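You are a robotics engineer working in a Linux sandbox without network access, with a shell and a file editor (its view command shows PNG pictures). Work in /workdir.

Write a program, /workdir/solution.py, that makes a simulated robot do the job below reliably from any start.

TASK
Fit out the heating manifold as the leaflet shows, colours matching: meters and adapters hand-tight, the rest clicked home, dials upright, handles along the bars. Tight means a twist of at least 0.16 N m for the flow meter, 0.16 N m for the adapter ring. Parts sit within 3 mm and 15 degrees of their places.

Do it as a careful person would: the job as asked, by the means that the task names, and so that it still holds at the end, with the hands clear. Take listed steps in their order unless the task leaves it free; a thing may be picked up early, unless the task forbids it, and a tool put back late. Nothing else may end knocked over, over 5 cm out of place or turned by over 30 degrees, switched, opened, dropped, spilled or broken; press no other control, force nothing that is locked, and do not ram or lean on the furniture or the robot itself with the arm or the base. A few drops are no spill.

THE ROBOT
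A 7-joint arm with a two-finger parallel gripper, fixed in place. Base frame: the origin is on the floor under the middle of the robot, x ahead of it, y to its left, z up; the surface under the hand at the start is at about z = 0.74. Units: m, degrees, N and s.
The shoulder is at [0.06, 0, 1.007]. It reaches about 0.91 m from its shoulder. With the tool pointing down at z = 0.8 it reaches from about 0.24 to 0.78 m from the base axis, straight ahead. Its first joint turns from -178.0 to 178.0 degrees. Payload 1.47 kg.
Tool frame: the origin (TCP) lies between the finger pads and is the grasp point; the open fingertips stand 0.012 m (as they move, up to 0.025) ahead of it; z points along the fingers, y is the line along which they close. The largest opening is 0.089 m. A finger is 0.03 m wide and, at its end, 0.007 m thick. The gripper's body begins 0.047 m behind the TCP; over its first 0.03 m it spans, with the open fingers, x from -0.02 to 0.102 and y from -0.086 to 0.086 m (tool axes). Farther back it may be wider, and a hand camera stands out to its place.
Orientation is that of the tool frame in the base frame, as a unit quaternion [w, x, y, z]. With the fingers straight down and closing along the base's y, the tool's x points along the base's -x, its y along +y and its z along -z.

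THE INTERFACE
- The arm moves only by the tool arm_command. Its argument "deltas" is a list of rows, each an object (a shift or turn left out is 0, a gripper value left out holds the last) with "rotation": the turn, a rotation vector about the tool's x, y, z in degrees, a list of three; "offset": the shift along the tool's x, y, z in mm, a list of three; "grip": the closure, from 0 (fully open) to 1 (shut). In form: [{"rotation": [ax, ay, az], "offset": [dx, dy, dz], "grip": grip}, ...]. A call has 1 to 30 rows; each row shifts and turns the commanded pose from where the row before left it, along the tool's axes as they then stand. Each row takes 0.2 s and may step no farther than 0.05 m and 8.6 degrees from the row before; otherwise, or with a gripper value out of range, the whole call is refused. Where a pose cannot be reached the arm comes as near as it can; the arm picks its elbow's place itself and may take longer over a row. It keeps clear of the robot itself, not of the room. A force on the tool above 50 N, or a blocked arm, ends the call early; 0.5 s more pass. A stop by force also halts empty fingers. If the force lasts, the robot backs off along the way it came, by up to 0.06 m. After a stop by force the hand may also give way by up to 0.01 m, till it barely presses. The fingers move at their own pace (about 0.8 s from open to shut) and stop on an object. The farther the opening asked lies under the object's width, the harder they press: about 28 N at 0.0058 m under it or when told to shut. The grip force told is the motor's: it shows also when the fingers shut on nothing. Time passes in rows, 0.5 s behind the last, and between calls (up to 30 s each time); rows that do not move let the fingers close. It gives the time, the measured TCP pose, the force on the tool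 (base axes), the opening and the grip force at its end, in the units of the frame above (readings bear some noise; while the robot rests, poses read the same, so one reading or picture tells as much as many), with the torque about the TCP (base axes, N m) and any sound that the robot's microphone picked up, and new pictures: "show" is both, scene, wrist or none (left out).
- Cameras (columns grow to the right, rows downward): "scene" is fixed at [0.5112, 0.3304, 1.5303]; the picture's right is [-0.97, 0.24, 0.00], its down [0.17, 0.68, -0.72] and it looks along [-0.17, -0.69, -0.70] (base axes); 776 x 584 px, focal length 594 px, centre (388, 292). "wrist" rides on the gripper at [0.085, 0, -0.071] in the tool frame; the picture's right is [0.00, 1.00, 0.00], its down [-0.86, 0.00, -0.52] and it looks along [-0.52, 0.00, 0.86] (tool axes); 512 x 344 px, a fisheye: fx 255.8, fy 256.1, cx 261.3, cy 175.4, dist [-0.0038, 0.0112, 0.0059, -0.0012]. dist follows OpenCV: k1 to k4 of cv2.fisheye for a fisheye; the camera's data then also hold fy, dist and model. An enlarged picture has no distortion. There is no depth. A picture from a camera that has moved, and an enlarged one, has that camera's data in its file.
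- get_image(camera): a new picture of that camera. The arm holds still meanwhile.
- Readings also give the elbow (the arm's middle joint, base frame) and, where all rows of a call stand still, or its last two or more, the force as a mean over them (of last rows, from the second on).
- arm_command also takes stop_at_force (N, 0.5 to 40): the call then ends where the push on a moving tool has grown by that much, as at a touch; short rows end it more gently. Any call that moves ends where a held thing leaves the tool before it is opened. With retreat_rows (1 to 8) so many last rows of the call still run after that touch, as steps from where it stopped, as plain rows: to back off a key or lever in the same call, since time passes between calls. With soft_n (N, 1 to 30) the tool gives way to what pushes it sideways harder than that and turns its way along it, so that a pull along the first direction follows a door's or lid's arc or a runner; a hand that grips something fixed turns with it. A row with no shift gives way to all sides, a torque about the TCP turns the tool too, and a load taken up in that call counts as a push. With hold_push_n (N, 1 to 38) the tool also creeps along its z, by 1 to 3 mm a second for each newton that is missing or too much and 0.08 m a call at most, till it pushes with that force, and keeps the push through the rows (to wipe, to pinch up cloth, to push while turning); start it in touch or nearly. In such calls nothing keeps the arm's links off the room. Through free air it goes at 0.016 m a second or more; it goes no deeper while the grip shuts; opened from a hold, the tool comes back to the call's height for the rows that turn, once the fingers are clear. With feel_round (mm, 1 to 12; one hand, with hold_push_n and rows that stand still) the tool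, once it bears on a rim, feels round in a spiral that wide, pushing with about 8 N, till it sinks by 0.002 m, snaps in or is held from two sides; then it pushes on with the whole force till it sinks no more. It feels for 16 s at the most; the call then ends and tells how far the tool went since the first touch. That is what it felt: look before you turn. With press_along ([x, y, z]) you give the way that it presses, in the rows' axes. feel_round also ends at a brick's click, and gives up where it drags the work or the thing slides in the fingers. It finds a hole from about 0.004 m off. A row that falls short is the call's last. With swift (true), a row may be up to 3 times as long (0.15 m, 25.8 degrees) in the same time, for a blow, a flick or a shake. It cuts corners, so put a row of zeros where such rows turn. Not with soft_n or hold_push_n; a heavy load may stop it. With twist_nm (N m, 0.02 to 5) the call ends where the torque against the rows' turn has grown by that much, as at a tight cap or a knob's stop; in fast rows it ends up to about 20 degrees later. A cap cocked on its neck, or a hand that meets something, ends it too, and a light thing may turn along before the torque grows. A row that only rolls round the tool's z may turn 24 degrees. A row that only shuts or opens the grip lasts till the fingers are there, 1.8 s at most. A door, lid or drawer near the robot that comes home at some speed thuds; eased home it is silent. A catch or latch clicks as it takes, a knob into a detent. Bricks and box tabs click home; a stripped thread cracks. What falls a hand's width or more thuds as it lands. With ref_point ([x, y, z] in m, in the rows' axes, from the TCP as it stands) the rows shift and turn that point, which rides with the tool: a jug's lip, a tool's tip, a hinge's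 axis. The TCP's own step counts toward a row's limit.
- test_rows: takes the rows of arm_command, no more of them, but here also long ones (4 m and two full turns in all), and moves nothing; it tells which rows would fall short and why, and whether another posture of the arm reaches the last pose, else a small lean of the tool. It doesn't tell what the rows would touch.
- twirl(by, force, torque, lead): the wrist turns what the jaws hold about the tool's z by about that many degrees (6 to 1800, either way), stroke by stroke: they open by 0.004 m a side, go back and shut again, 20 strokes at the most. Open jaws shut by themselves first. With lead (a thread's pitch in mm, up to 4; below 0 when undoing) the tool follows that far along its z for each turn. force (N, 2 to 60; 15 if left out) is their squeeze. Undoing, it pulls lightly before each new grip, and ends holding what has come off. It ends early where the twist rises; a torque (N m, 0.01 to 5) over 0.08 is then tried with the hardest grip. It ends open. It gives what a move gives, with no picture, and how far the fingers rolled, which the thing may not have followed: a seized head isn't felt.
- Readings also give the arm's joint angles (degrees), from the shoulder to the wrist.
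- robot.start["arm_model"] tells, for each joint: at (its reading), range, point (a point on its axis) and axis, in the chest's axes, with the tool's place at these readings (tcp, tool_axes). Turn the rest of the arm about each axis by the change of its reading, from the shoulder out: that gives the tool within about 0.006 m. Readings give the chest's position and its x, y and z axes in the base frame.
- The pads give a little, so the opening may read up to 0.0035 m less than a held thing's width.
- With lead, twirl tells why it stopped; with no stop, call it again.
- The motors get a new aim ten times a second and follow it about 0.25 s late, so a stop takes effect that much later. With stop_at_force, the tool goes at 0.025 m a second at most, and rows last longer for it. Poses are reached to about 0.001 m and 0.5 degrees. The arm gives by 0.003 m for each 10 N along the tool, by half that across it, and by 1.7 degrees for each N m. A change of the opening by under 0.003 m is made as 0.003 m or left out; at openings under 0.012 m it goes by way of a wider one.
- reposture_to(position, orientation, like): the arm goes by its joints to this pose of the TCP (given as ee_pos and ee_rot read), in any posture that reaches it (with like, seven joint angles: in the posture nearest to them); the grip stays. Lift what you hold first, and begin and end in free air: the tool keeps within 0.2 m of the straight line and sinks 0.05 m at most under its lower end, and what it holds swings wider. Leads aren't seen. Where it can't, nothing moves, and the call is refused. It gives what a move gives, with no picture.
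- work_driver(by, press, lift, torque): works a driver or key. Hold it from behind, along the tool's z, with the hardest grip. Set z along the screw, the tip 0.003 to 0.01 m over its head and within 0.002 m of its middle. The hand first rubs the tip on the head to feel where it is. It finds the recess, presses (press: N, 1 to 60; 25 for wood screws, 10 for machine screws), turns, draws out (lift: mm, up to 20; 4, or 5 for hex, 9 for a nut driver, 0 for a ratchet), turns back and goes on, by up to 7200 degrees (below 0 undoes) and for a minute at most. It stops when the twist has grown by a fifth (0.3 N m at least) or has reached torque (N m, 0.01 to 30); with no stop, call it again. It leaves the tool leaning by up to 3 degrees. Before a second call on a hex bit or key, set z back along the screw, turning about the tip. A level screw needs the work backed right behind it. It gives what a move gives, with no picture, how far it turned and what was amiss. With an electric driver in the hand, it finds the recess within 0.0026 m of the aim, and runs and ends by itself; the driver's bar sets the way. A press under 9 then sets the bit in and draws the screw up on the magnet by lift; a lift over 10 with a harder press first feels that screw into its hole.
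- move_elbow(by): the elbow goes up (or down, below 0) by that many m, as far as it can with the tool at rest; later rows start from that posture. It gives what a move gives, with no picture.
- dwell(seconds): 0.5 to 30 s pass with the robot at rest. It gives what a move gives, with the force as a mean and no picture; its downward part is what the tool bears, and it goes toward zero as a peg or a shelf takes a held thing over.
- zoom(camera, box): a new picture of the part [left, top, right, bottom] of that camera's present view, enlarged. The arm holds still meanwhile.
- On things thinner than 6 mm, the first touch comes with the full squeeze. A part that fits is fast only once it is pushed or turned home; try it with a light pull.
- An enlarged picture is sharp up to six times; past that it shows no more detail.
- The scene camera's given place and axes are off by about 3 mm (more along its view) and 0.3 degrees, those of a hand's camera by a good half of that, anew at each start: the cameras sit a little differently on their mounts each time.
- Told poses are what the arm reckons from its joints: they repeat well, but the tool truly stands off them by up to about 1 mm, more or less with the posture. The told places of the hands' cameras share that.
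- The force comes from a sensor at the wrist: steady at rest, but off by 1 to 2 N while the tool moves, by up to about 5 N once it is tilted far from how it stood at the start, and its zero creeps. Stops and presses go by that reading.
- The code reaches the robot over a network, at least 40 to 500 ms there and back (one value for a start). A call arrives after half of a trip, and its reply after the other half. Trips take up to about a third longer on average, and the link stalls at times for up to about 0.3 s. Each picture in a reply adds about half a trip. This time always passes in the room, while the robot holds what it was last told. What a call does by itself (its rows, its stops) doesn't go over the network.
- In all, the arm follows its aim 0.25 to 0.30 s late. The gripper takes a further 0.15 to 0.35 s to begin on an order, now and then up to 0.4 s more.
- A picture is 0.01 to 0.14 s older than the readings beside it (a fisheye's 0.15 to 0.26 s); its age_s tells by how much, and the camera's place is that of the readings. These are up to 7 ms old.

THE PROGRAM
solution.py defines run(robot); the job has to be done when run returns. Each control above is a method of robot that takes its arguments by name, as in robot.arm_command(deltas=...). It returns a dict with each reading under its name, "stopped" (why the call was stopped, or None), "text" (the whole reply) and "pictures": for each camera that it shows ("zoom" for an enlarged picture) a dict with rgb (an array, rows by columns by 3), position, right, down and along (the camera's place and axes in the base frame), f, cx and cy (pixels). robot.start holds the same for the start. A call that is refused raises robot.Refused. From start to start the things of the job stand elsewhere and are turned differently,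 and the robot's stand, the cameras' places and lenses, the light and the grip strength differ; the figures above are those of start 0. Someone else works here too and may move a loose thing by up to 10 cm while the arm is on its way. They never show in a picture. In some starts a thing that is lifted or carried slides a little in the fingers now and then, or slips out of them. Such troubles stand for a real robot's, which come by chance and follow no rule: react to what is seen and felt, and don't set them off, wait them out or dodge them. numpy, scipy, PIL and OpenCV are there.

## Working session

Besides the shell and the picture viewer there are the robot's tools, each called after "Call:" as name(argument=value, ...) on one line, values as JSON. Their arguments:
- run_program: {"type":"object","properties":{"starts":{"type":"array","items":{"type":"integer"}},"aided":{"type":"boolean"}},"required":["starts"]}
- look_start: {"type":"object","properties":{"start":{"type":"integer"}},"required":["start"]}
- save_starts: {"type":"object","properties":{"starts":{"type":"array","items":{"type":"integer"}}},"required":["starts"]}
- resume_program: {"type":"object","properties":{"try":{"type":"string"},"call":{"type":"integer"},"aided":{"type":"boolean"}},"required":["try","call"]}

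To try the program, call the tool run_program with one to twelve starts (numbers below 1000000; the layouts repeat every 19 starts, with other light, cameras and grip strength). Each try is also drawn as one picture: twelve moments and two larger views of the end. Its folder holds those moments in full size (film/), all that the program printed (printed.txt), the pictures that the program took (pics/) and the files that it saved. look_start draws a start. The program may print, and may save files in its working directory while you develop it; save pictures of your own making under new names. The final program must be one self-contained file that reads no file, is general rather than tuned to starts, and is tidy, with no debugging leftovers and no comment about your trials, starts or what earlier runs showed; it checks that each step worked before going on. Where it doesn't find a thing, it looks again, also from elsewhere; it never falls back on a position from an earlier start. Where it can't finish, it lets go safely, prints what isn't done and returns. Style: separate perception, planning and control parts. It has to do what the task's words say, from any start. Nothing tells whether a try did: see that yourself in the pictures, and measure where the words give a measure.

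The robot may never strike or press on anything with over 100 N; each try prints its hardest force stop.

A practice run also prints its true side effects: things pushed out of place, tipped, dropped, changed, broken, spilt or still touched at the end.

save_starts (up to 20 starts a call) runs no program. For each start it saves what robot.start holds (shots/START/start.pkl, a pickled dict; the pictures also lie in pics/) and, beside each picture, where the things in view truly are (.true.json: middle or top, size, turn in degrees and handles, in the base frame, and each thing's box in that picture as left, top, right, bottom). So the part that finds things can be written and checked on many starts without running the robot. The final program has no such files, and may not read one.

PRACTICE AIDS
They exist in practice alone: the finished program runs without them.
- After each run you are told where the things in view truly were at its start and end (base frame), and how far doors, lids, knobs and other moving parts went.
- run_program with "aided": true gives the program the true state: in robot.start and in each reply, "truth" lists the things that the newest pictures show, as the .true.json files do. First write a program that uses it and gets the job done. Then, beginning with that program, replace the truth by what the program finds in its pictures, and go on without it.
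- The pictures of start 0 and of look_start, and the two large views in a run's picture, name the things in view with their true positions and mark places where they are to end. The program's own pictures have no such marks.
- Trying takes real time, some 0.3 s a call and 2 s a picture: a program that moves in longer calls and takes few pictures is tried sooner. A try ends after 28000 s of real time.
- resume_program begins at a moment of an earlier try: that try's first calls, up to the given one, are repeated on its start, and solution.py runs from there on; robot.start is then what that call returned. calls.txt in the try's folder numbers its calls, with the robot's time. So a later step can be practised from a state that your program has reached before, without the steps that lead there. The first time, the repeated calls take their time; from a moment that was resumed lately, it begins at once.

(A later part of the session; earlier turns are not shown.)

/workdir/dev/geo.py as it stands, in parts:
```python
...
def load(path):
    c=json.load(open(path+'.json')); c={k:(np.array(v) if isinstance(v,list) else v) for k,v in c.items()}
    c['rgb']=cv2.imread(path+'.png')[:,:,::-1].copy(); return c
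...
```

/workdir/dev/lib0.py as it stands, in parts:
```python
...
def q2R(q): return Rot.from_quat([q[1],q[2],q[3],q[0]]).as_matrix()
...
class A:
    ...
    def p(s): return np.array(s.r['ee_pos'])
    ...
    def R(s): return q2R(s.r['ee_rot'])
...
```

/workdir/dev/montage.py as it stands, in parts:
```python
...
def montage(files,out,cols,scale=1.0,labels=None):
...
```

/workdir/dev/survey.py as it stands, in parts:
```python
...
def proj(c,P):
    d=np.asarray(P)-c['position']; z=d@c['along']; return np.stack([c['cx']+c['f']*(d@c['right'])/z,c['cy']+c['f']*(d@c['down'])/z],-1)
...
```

Call:
run_program(starts=[15,16,17,18], aided=true)

```text
start 15: the program ran to its end; ended at 32 s after 23 calls; force stops 0; side effects: none; picture: runs/014_start15/film.png
truly, at the start (base frame, m): flow meter middle [0.448, 0.055, 0.752], turned -44.0 degrees; locking collar middle [0.675, -0.42, 0.748], turned -119.0 degrees; adapter ring middle [0.392, -0.195, 0.749], turned 157.0 degrees; green actuator middle [0.38, -0.004, 0.765], turned 111.0 degrees; flow meter middle [0.756, -0.189, 0.752], turned 50.0 degrees; locking collar middle [0.736, -0.132, 0.748], turned 3.0 degrees; adapter ring middle [0.777, -0.354, 0.749], turned -51.0 degrees; orange actuator middle [0.744, 0.094, 0.765], turned 61.0 degrees; flow meter middle [0.766, -0.271, 0.752], turned 39.0 degrees; locking collar middle [0.463, -0.244, 0.748], turned 162.0 degrees; adapter ring middle [0.499, -0.413, 0.749], turned 173.0 degrees; purple actuator middle [0.509, 0.286, 0.765], turned 86.0 degrees; air vent middle [0.603, -0.431, 0.756], turned 47.0 degrees; red thermometer middle [0.734, -0.071, 0.756], turned -14.0 degrees; red valve handle middle [0.749, 0.0, 0.749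], turned -5.0 degrees; blue thermometer middle [0.662, 0.272, 0.756], turned -131.0 degrees
truly, at the end (base frame, m): flow meter middle [0.448, 0.055, 0.752], turned -44.0 degrees; locking collar middle [0.675, -0.42, 0.748], turned -119.0 degrees; adapter ring middle [0.392, -0.195, 0.749], turned 157.0 degrees; green actuator middle [0.38, -0.004, 0.765], turned 111.0 degrees; flow meter middle [0.756, -0.189, 0.752], turned 50.0 degrees; locking collar middle [0.736, -0.132, 0.748], turned 3.0 degrees; adapter ring middle [0.777, -0.354, 0.749], turned -51.0 degrees; orange actuator middle [0.744, 0.094, 0.765], turned 61.0 degrees; flow meter middle [0.766, -0.271, 0.752], turned 39.0 degrees; locking collar middle [0.463, -0.244, 0.748], turned 162.0 degrees; adapter ring middle [0.499, -0.413, 0.749], turned 173.0 degrees; purple actuator middle [0.509, 0.286, 0.765], turned 86.0 degrees; air vent middle [0.603, -0.431, 0.756], turned 47.0 degrees; red thermometer middle [0.734, -0.071, 0.756], turned -14.0 degrees; red valve handle middle [0.749, 0.0, 0.749], turned -5.0 degrees; blue thermometer middle [0.662, 0.272, 0.756], turned -131.0 degrees
real 29.619447469711304 1798524574.6638649 31.6

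start 16: the program ran to its end; ended at 30 s after 23 calls; force stops 0; side effects: none; picture: runs/014_start16/film.png
truly, at the start (base frame, m): flow meter middle [0.462, -0.142, 0.752], turned 142.0 degrees; locking collar middle [0.761, -0.342, 0.748], turned -114.0 degrees; adapter ring middle [0.561, -0.504, 0.749], turned 68.0 degrees; green actuator middle [0.697, 0.124, 0.765], turned 73.0 degrees; flow meter middle [0.638, -0.314, 0.752], turned 22.0 degrees; locking collar middle [0.459, -0.012, 0.748], turned -179.0 degrees; adapter ring middle [0.375, -0.441, 0.749], turned 179.0 degrees; orange actuator middle [0.748, 0.198, 0.765], turned 178.0 degrees; locking collar middle [0.434, -0.325, 0.748], turned -17.0 degrees; adapter ring middle [0.778, -0.45, 0.749], turned -128.0 degrees; purple actuator middle [0.593, 0.361, 0.765], turned 119.0 degrees; air vent middle [0.759, -0.088, 0.756], turned 137.0 degrees; red thermometer middle [0.633, 0.465, 0.756], turned -124.0 degrees; red valve handle middle [0.372, 0.288, 0.749], turned 164.0 degrees; blue thermometer middle [0.402, 0.102, 0.756], turned 11.0 degrees; blue valve handle middle [0.759, -0.01, 0.749], turned -18.0 degrees
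truly, at the end (base frame, m): flow meter middle [0.462, -0.142, 0.752], turned 142.0 degrees; locking collar middle [0.761, -0.342, 0.748], turned -114.0 degrees; adapter ring middle [0.561, -0.504, 0.749], turned 68.0 degrees; green actuator middle [0.697, 0.124, 0.765], turned 73.0 degrees; flow meter middle [0.638, -0.314, 0.752], turned 22.0 degrees; locking collar middle [0.459, -0.012, 0.748], turned -179.0 degrees; adapter ring middle [0.375, -0.441, 0.749], turned 179.0 degrees; orange actuator middle [0.748, 0.198, 0.765], turned 178.0 degrees; flow meter middle [0.698, -0.095, 0.752], turned -4.0 degrees; locking collar middle [0.434, -0.325, 0.748], turned -17.0 degrees; adapter ring middle [0.778, -0.45, 0.749], turned -128.0 degrees; purple actuator middle [0.593, 0.361, 0.765], turned 119.0 degrees; air vent middle [0.759, -0.088, 0.756], turned 137.0 degrees; red thermometer middle [0.633, 0.465, 0.756], turned -124.0 degrees; red valve handle middle [0.372, 0.288, 0.749], turned 164.0 degrees; blue thermometer middle [0.402, 0.102, 0.756], turned 11.0 degrees
real 28.796191930770874 1798524574.34597 29.9

start 17: the program ran to its end; ended at 33 s after 23 calls; force stops 0; side effects: none; picture: runs/014_start17/film.png
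truly, at the start (base frame, m): flow meter middle [0.389, 0.102, 0.752], turned -137.0 degrees; locking collar middle [0.586, -0.129, 0.748], turned 129.0 degrees; adapter ring middle [0.489, -0.244, 0.749], turned -136.0 degrees; green actuator middle [0.57, 0.629, 0.765], turned -66.0 degrees; flow meter middle [0.487, 0.025, 0.756], turned -149.0 degrees; locking collar middle [0.383, -0.048, 0.748], turned -22.0 degrees; adapter ring middle [0.707, -0.2, 0.749], turned -179.0 degrees; orange actuator middle [0.76, 0.249, 0.765], turned 105.0 degrees; flow meter middle [0.306, -0.012, 0.752], turned 168.0 degrees; locking collar middle [0.725, 0.023, 0.748], turned -116.0 degrees; adapter ring middle [0.747, -0.112, 0.749], turned -117.0 degrees; purple actuator middle [0.587, 0.486, 0.765], turned -6.0 degrees; air vent middle [0.747, 0.186, 0.756], turned -6.0 degrees; red thermometer middle [0.488, 0.13, 0.756], turned 95.0 degrees; red valve handle middle [0.446, 0.205, 0.749], turned -47.0 degrees; blue thermometer middle [0.479, 0.491, 0.756], turned -118.0 degrees
truly, at the end (base frame, m): flow meter middle [0.389, 0.102, 0.752], turned -137.0 degrees; locking collar middle [0.586, -0.129, 0.748], turned 129.0 degrees; adapter ring middle [0.489, -0.244, 0.749], turned -136.0 degrees; green actuator middle [0.57, 0.629, 0.765], turned -66.0 degrees; flow meter middle [0.487, 0.025, 0.756], turned -149.0 degrees; locking collar middle [0.383, -0.048, 0.748], turned -22.0 degrees; adapter ring middle [0.707, -0.2, 0.749], turned -179.0 degrees; orange actuator middle [0.76, 0.249, 0.765], turned 105.0 degrees; flow meter middle [0.306, -0.012, 0.752], turned 168.0 degrees; locking collar middle [0.725, 0.023, 0.748], turned -116.0 degrees; adapter ring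 middle [0.747, -0.112, 0.749], turned -117.0 degrees; purple actuator middle [0.587, 0.486, 0.765], turned -6.0 degrees; air vent middle [0.747, 0.186, 0.756], turned -6.0 degrees; red thermometer middle [0.488, 0.13, 0.756], turned 95.0 degrees; red valve handle middle [0.446, 0.205, 0.749], turned -47.0 degrees; blue thermometer middle [0.479, 0.491, 0.756], turned -118.0 degrees
real 30.9569354057312 1798524574.4392815 32.8

start 18: the program ran to its end; ended at 35 s after 23 calls; force stops 0; side effects: none; picture: runs/014_start18/film.png
truly, at the start (base frame, m): flow meter middle [0.659, -0.257, 0.752], turned 174.0 degrees; locking collar middle [0.542, -0.289, 0.748], turned 41.0 degrees; adapter ring middle [0.587, -0.374, 0.749], turned -76.0 degrees; green actuator middle [0.468, 0.417, 0.765], turned -155.0 degrees; flow meter middle [0.739, 0.121, 0.752], turned -151.0 degrees; locking collar middle [0.731, -0.116, 0.748], turned -33.0 degrees; adapter ring middle [0.406, -0.121, 0.749], turned -128.0 degrees; orange actuator middle [0.443, 0.186, 0.765], turned 36.0 degrees; flow meter middle [0.747, 0.014, 0.752], turned 11.0 degrees; locking collar middle [0.687, -0.344, 0.748], turned 25.0 degrees; adapter ring middle [0.733, -0.274, 0.749], turned 26.0 degrees; purple actuator middle [0.423, 0.309, 0.765], turned 127.0 degrees; air vent middle [0.829, -0.31, 0.756], turned -9.0 degrees; red thermometer middle [0.673, 0.332, 0.756], turned -168.0 degrees; red valve handle middle [0.796, 0.399, 0.749], turned 61.0 degrees; blue thermometer middle [0.452, 0.089, 0.756], turned 60.0 degrees
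truly, at the end (base frame, m): flow meter middle [0.659, -0.257, 0.752], turned 174.0 degrees; locking collar middle [0.542, -0.289, 0.748], turned 41.0 degrees; adapter ring middle [0.587, -0.374, 0.749], turned -76.0 degrees; green actuator middle [0.468, 0.417, 0.765], turned -155.0 degrees; flow meter middle [0.739, 0.121, 0.752], turned -151.0 degrees; locking collar middle [0.731, -0.116, 0.748], turned -33.0 degrees; adapter ring middle [0.406, -0.121, 0.749], turned -128.0 degrees; orange actuator middle [0.443, 0.186, 0.765], turned 36.0 degrees; flow meter middle [0.747, 0.014, 0.752], turned 11.0 degrees; locking collar middle [0.687, -0.344, 0.748], turned 25.0 degrees; adapter ring middle [0.733, -0.274, 0.749], turned 26.0 degrees; purple actuator middle [0.423, 0.309, 0.765], turned 127.0 degrees; air vent middle [0.829, -0.31, 0.756], turned -9.0 degrees; red thermometer middle [0.673, 0.332, 0.756], turned -168.0 degrees; red valve handle middle [0.796, 0.399, 0.749], turned 61.0 degrees; blue thermometer middle [0.452, 0.089, 0.756], turned 60.0 degrees
real 30.740009307861328 1798524573.909612 34.9
```

View /workdir/view/m.png

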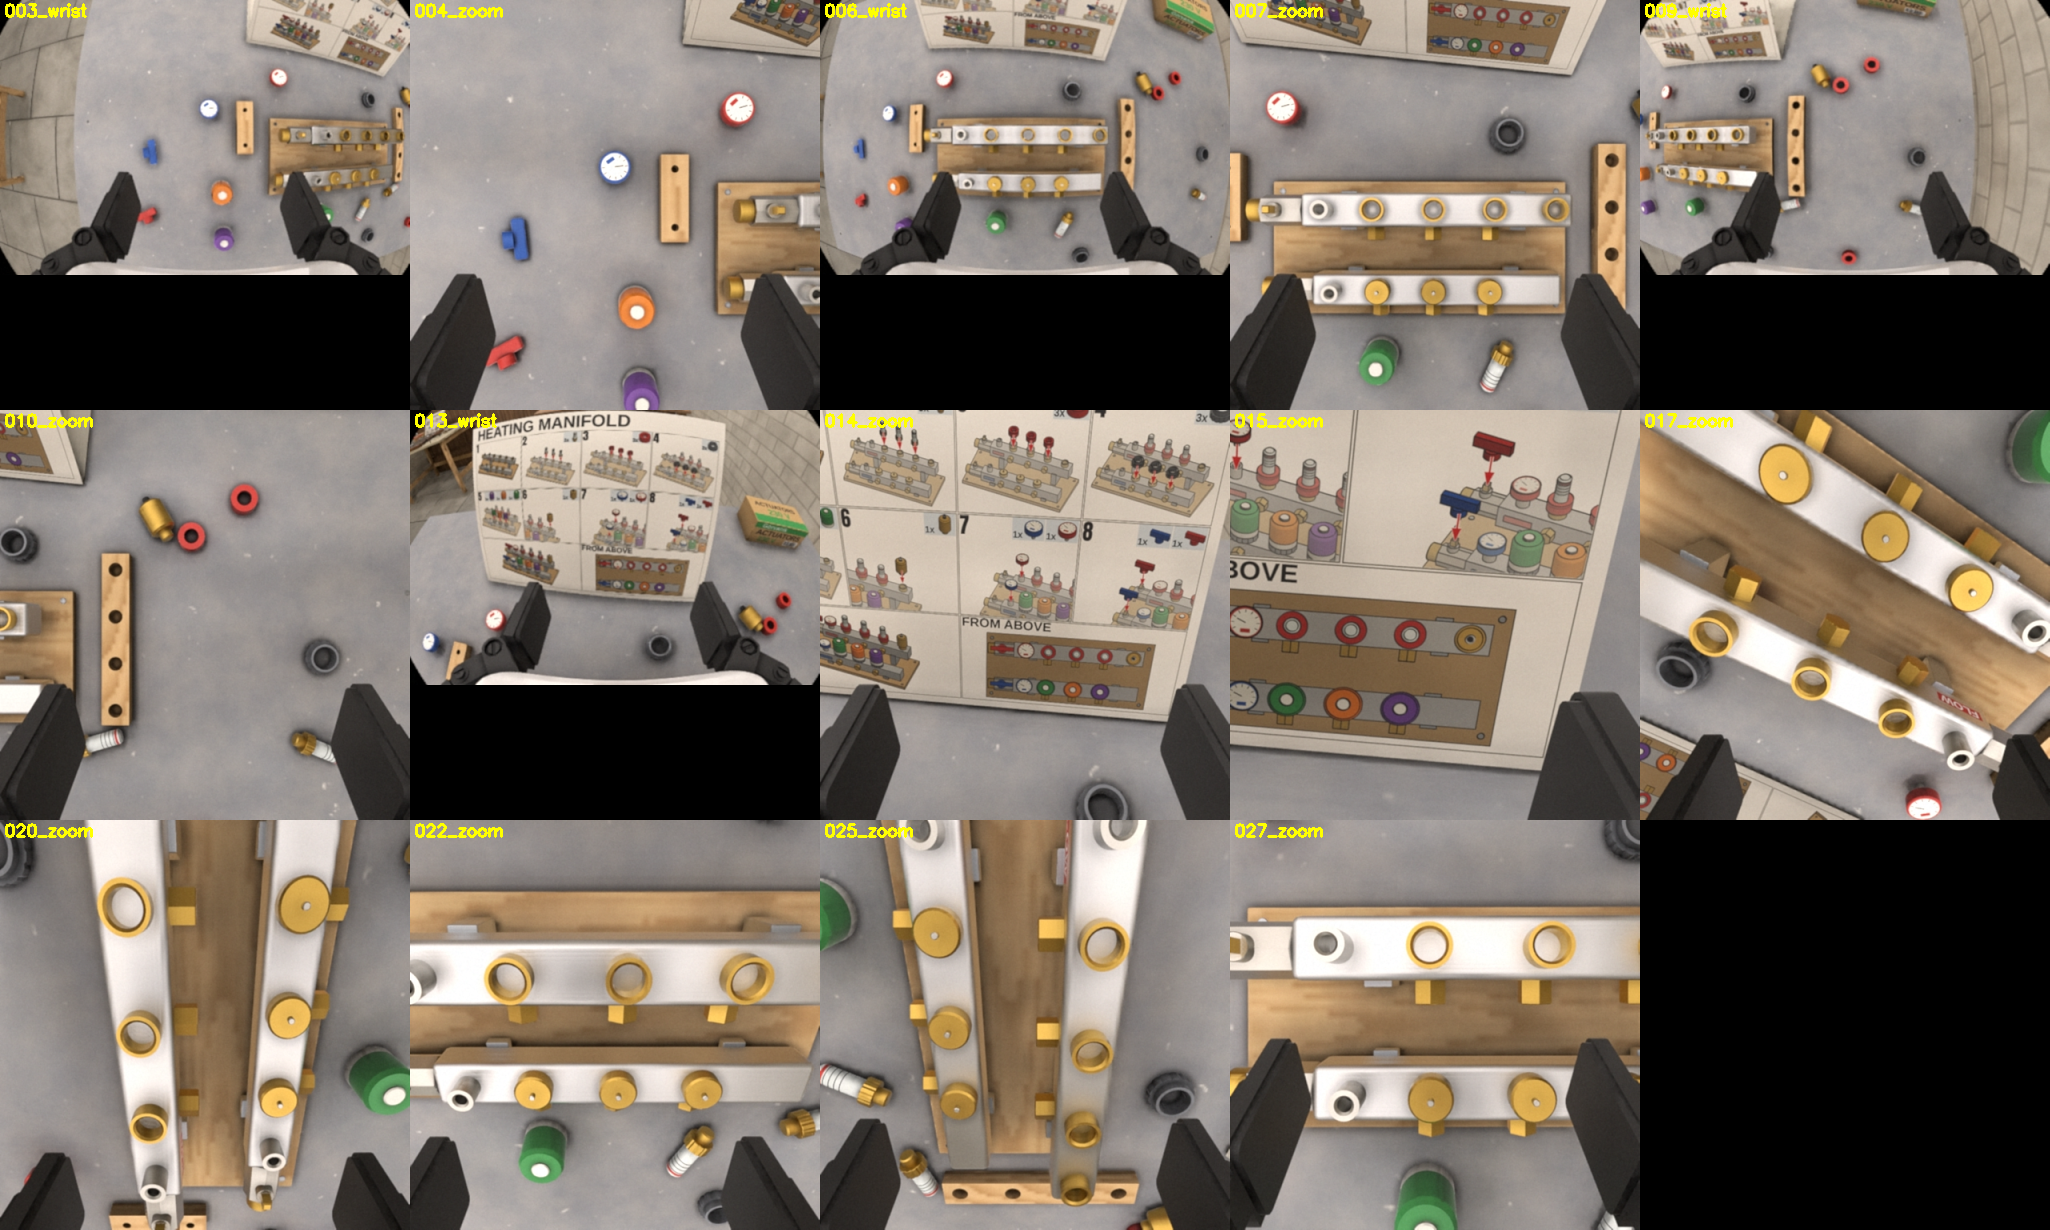

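```bash
cd /workdir; cat > dev/data.py <<'E'
import glob,pickle,numpy as np
def survey(i):
    f=[g for g in glob.glob('/workdir/runs/01[234]_start%d/pics.pkl'%i)][0]
    return pickle.load(open(f,'rb'))
E
cat > /tmp/a.py <<'E'
import sys; sys.path.insert(0,'dev')
from data import *; from lib0 import q2R; from montage import montage
np.set_printoptions(precision=1,suppress=True,linewidth=200)
out=[]
for i in range(19):
    P=survey(i)['pics']; p=P[2]; R=q2R(p['ee_rot'])
    print(i,(R.T@(np.array(p['position'])-p['ee_pos']))*1000,np.degrees(np.arcsin(R.T@p['along'])[:2]),np.degrees(np.arcsin(R.T@p['right'])[0]).round(1),len(P),end=' | ')
    out.append(P[9]['rgb'][:,:,::-1].copy())
montage(out,'view/m.png',5,0.75,labels=list(range(19)))
E
python3 /tmp/a.py
```

```text
0 [ 84.9   0.7 -70.2] [-31.1  -0.1] -0.2 16 | 1 [ 84.6  -0.1 -70.7] [-31.    0.1] 0.1 16 | 2 [ 84.6   0.5 -70.7] [-31.3   0. ] -0.1 16 | 3 [ 85.1  -0.4 -70. ] [-31.1   0.1] 0.2 16 | 4 [ 85.   -0.2 -70.4] [-31.2  -0.1] -0.1 16 | 5 [ 84.9  -0.  -70.3] [-31.2   0.1] 0.1 16 | 6 [ 84.6  -0.1 -71. ] [-31.    0.1] 0.0 16 | 7 [ 85.3   0.5 -70.7] [-31.1   0. ] 0.0 16 | 8 [ 83.9   0.5 -69.9] [-31.   0.] -0.1 16 | 9 [ 85.    0.6 -70.6] [-31.2  -0.1] -0.0 16 | 10 [ 84.6   0.4 -71. ] [-31.  -0.] -0.0 16 | 11 [ 84.7   0.5 -71.1] [-30.9   0. ] -0.0 16 | 12 [ 84.8   0.3 -70.6] [-31.1   0.1] -0.0 16 | 13 [ 84.5  -0.1 -70.5] [-31.   -0.1] -0.2 16 | 14 [ 85.2   0.1 -70.1] [-31.2   0. ] 0.1 16 | 15 [ 85.1   0.2 -70.7] [-31.2   0. ] 0.1 16 | 16 [ 85.    0.4 -70.6] [-31.2  -0. ] -0.0 16 | 17 [ 84.8  -0.5 -70.7] [-31.    0.1] 0.1 16 | 18 [ 85.4  -0.3 -70.7] [-31.2  -0. ] -0.0 16 | /tmp/a.py:7: RuntimeWarning: invalid value encountered in arcsin
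  print(i,(R.T@(np.array(p['position'])-p['ee_pos']))*1000,np.degrees(np.arcsin(R.T@p['along'])[:2]),np.degrees(np.arcsin(R.T@p['right'])[0]).round(1),len(P),end=' | ')
```

View /workdir/view/m.png

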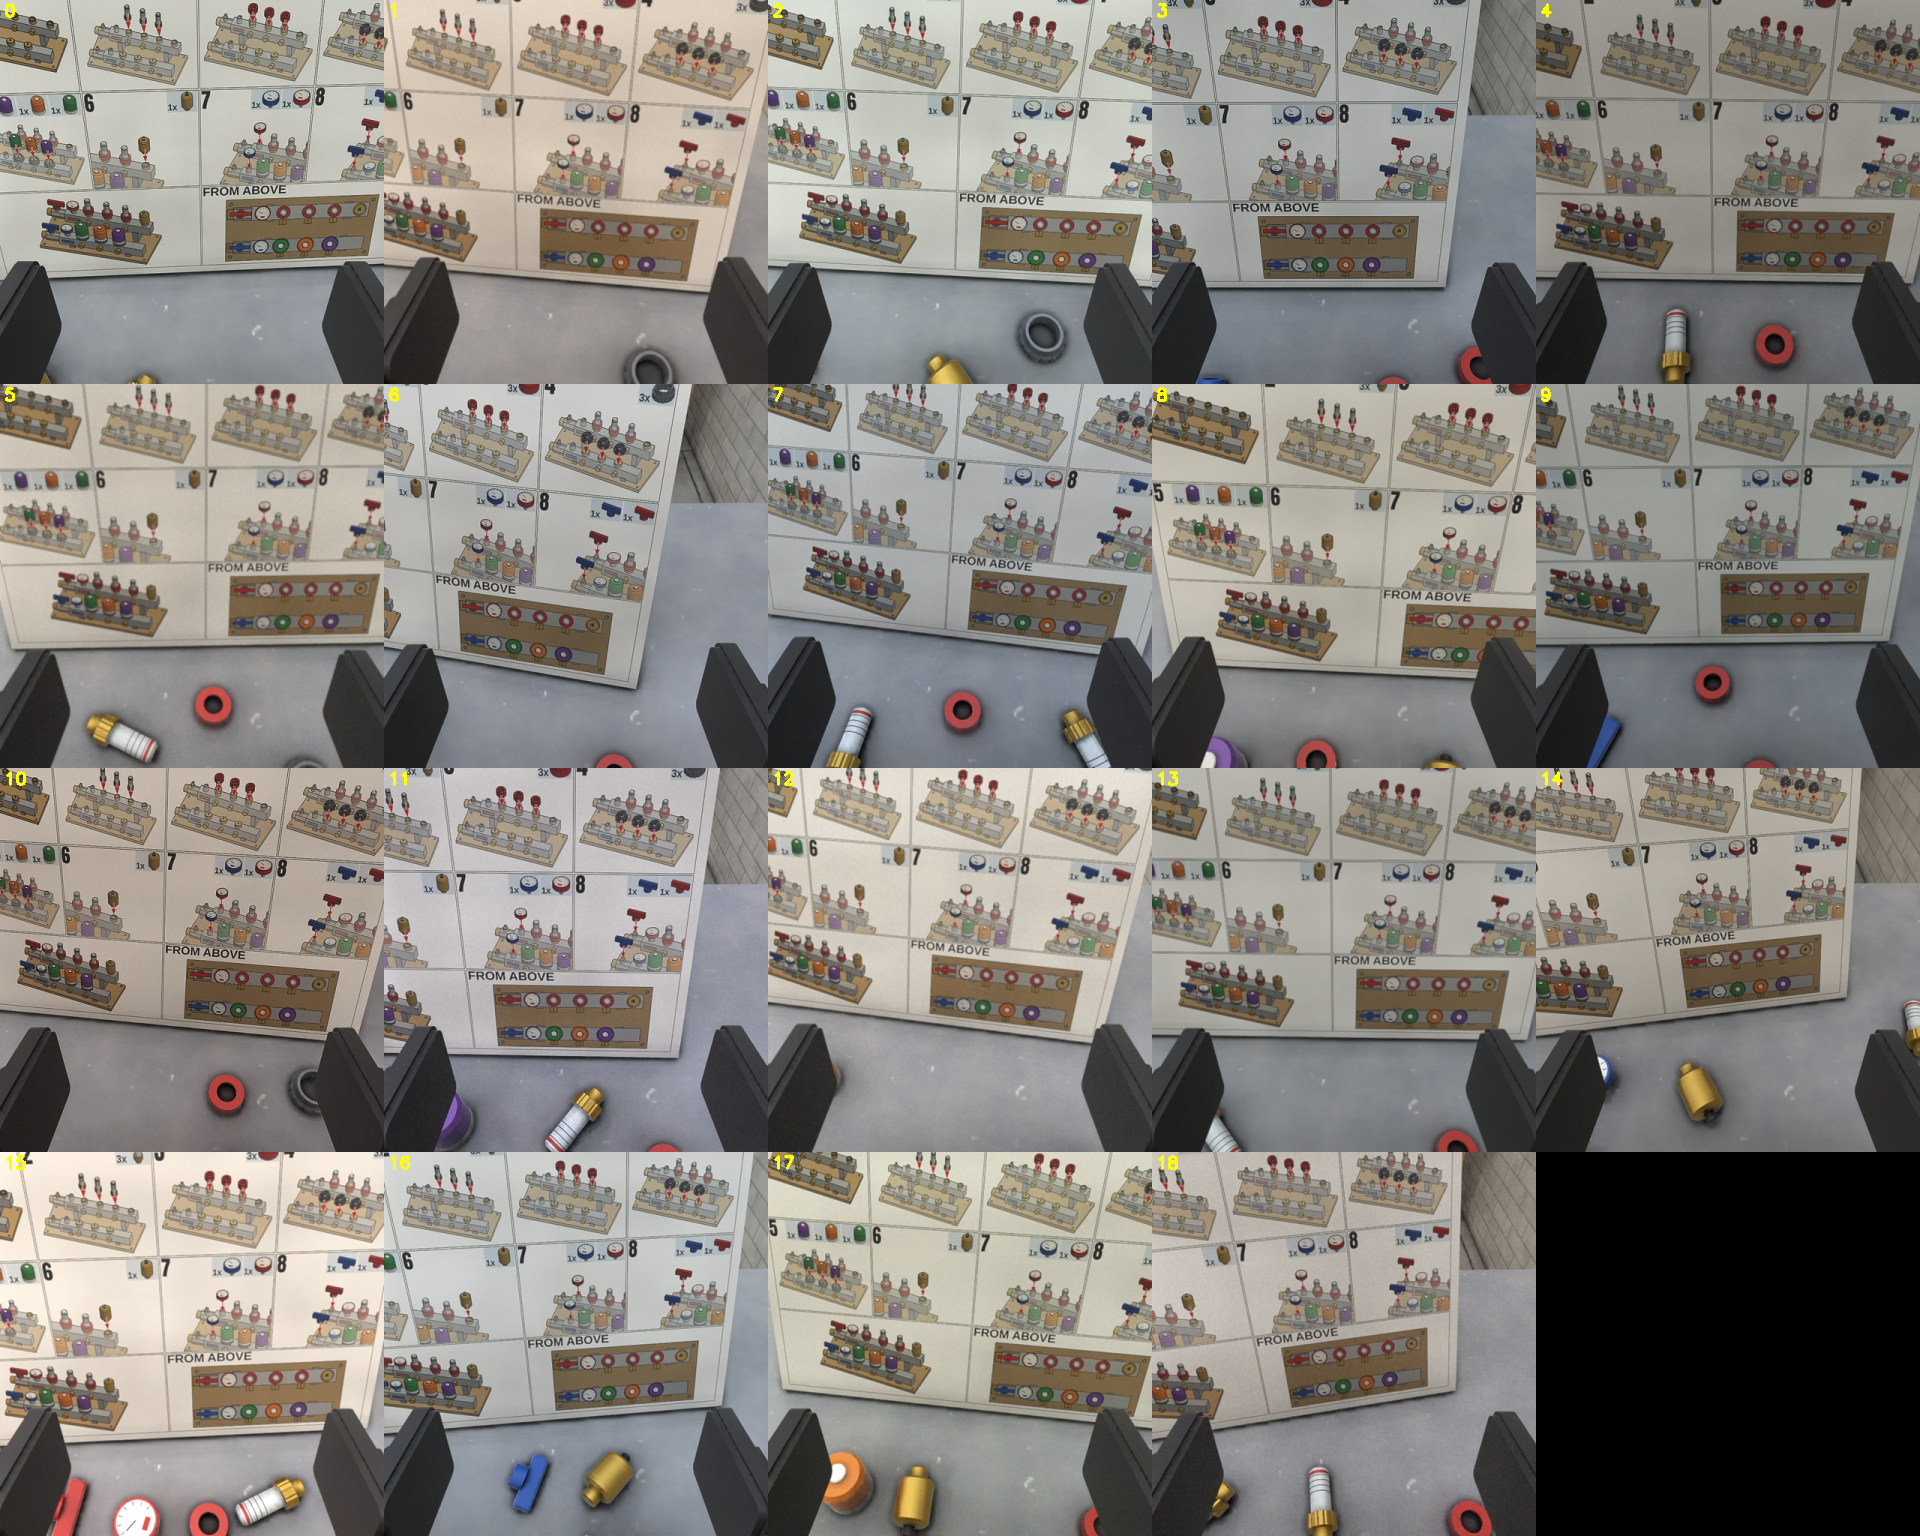

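```bash
cd /workdir; cat > /tmp/a.py <<'E'
import sys; sys.path.insert(0,'dev')
from data import *; from geo import *; from montage import montage
# colour statistics of the table and part crops, normalised
out=[]
for i in (0,1,3,5,9,10,15,17):
    S=survey(i); P=S['pics']; x,y,yaw=S['coarse']
    med=[np.median(P[k]['rgb'].reshape(-1,3)[::7],0) for k in (2,3,4,5,6,7)]
    print(i,[m.astype(int).tolist() for m in med])
    row=[]
    for name in ('flow meter','air vent','locking collar','adapter ring','green actuator','orange actuator','purple actuator','red thermometer','blue thermometer','red valve handle'):
        best=None
        for k in (3,5,7):
            c={a:(np.array(v) if isinstance(v,list) and a!='truth' else v) for a,v in P[k].items()}
            for t in P[k]['truth'] or []:
                if t['name']==name:
                    uv=proj(c,np.array(t['centre'])); d=np.hypot(uv[0]-256,(uv[1]-200)*1.2)
                    if (uv>45).all() and (uv<466).all() and (best is None or d<best[0]): best=(d,c,uv)
        if best is None: out.append(np.zeros((90,90,3),np.uint8)); continue
        u,v=best[2].astype(int); out.append(best[1]['rgb'][v-45:v+45,u-45:u+45,::-1].copy())
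montage(out,'view/m.png',10,2)
E
python3 /tmp/a.py
```

```text
0 [[152, 154, 153], [152, 156, 160], [140, 143, 144], [141, 142, 137], [147, 150, 148], [153, 157, 159]]
1 [[163, 154, 147], [167, 159, 155], [154, 147, 142], [149, 141, 131], [160, 153, 146], [153, 147, 144]]
3 [[115, 119, 122], [130, 136, 144], [125, 131, 137], [111, 114, 115], [117, 122, 127], [121, 128, 134]]
5 [[157, 153, 148], [144, 142, 141], [147, 144, 141], [148, 144, 137], [141, 138, 133], [136, 135, 133]]
9 [[118, 122, 123], [121, 126, 131], [119, 124, 127], [104, 106, 106], [123, 128, 130], [113, 118, 122]]
10 [[136, 129, 126], [141, 135, 135], [142, 136, 133], [123, 115, 109], [131, 124, 122], [121, 116, 115]]
15 [[183, 177, 173], [186, 182, 183], [168, 163, 159], [166, 157, 150], [169, 163, 160], [164, 160, 159]]
17 [[139, 139, 131], [135, 138, 135], [143, 145, 139], [136, 134, 122], [145, 146, 138], [139, 141, 136]]
```

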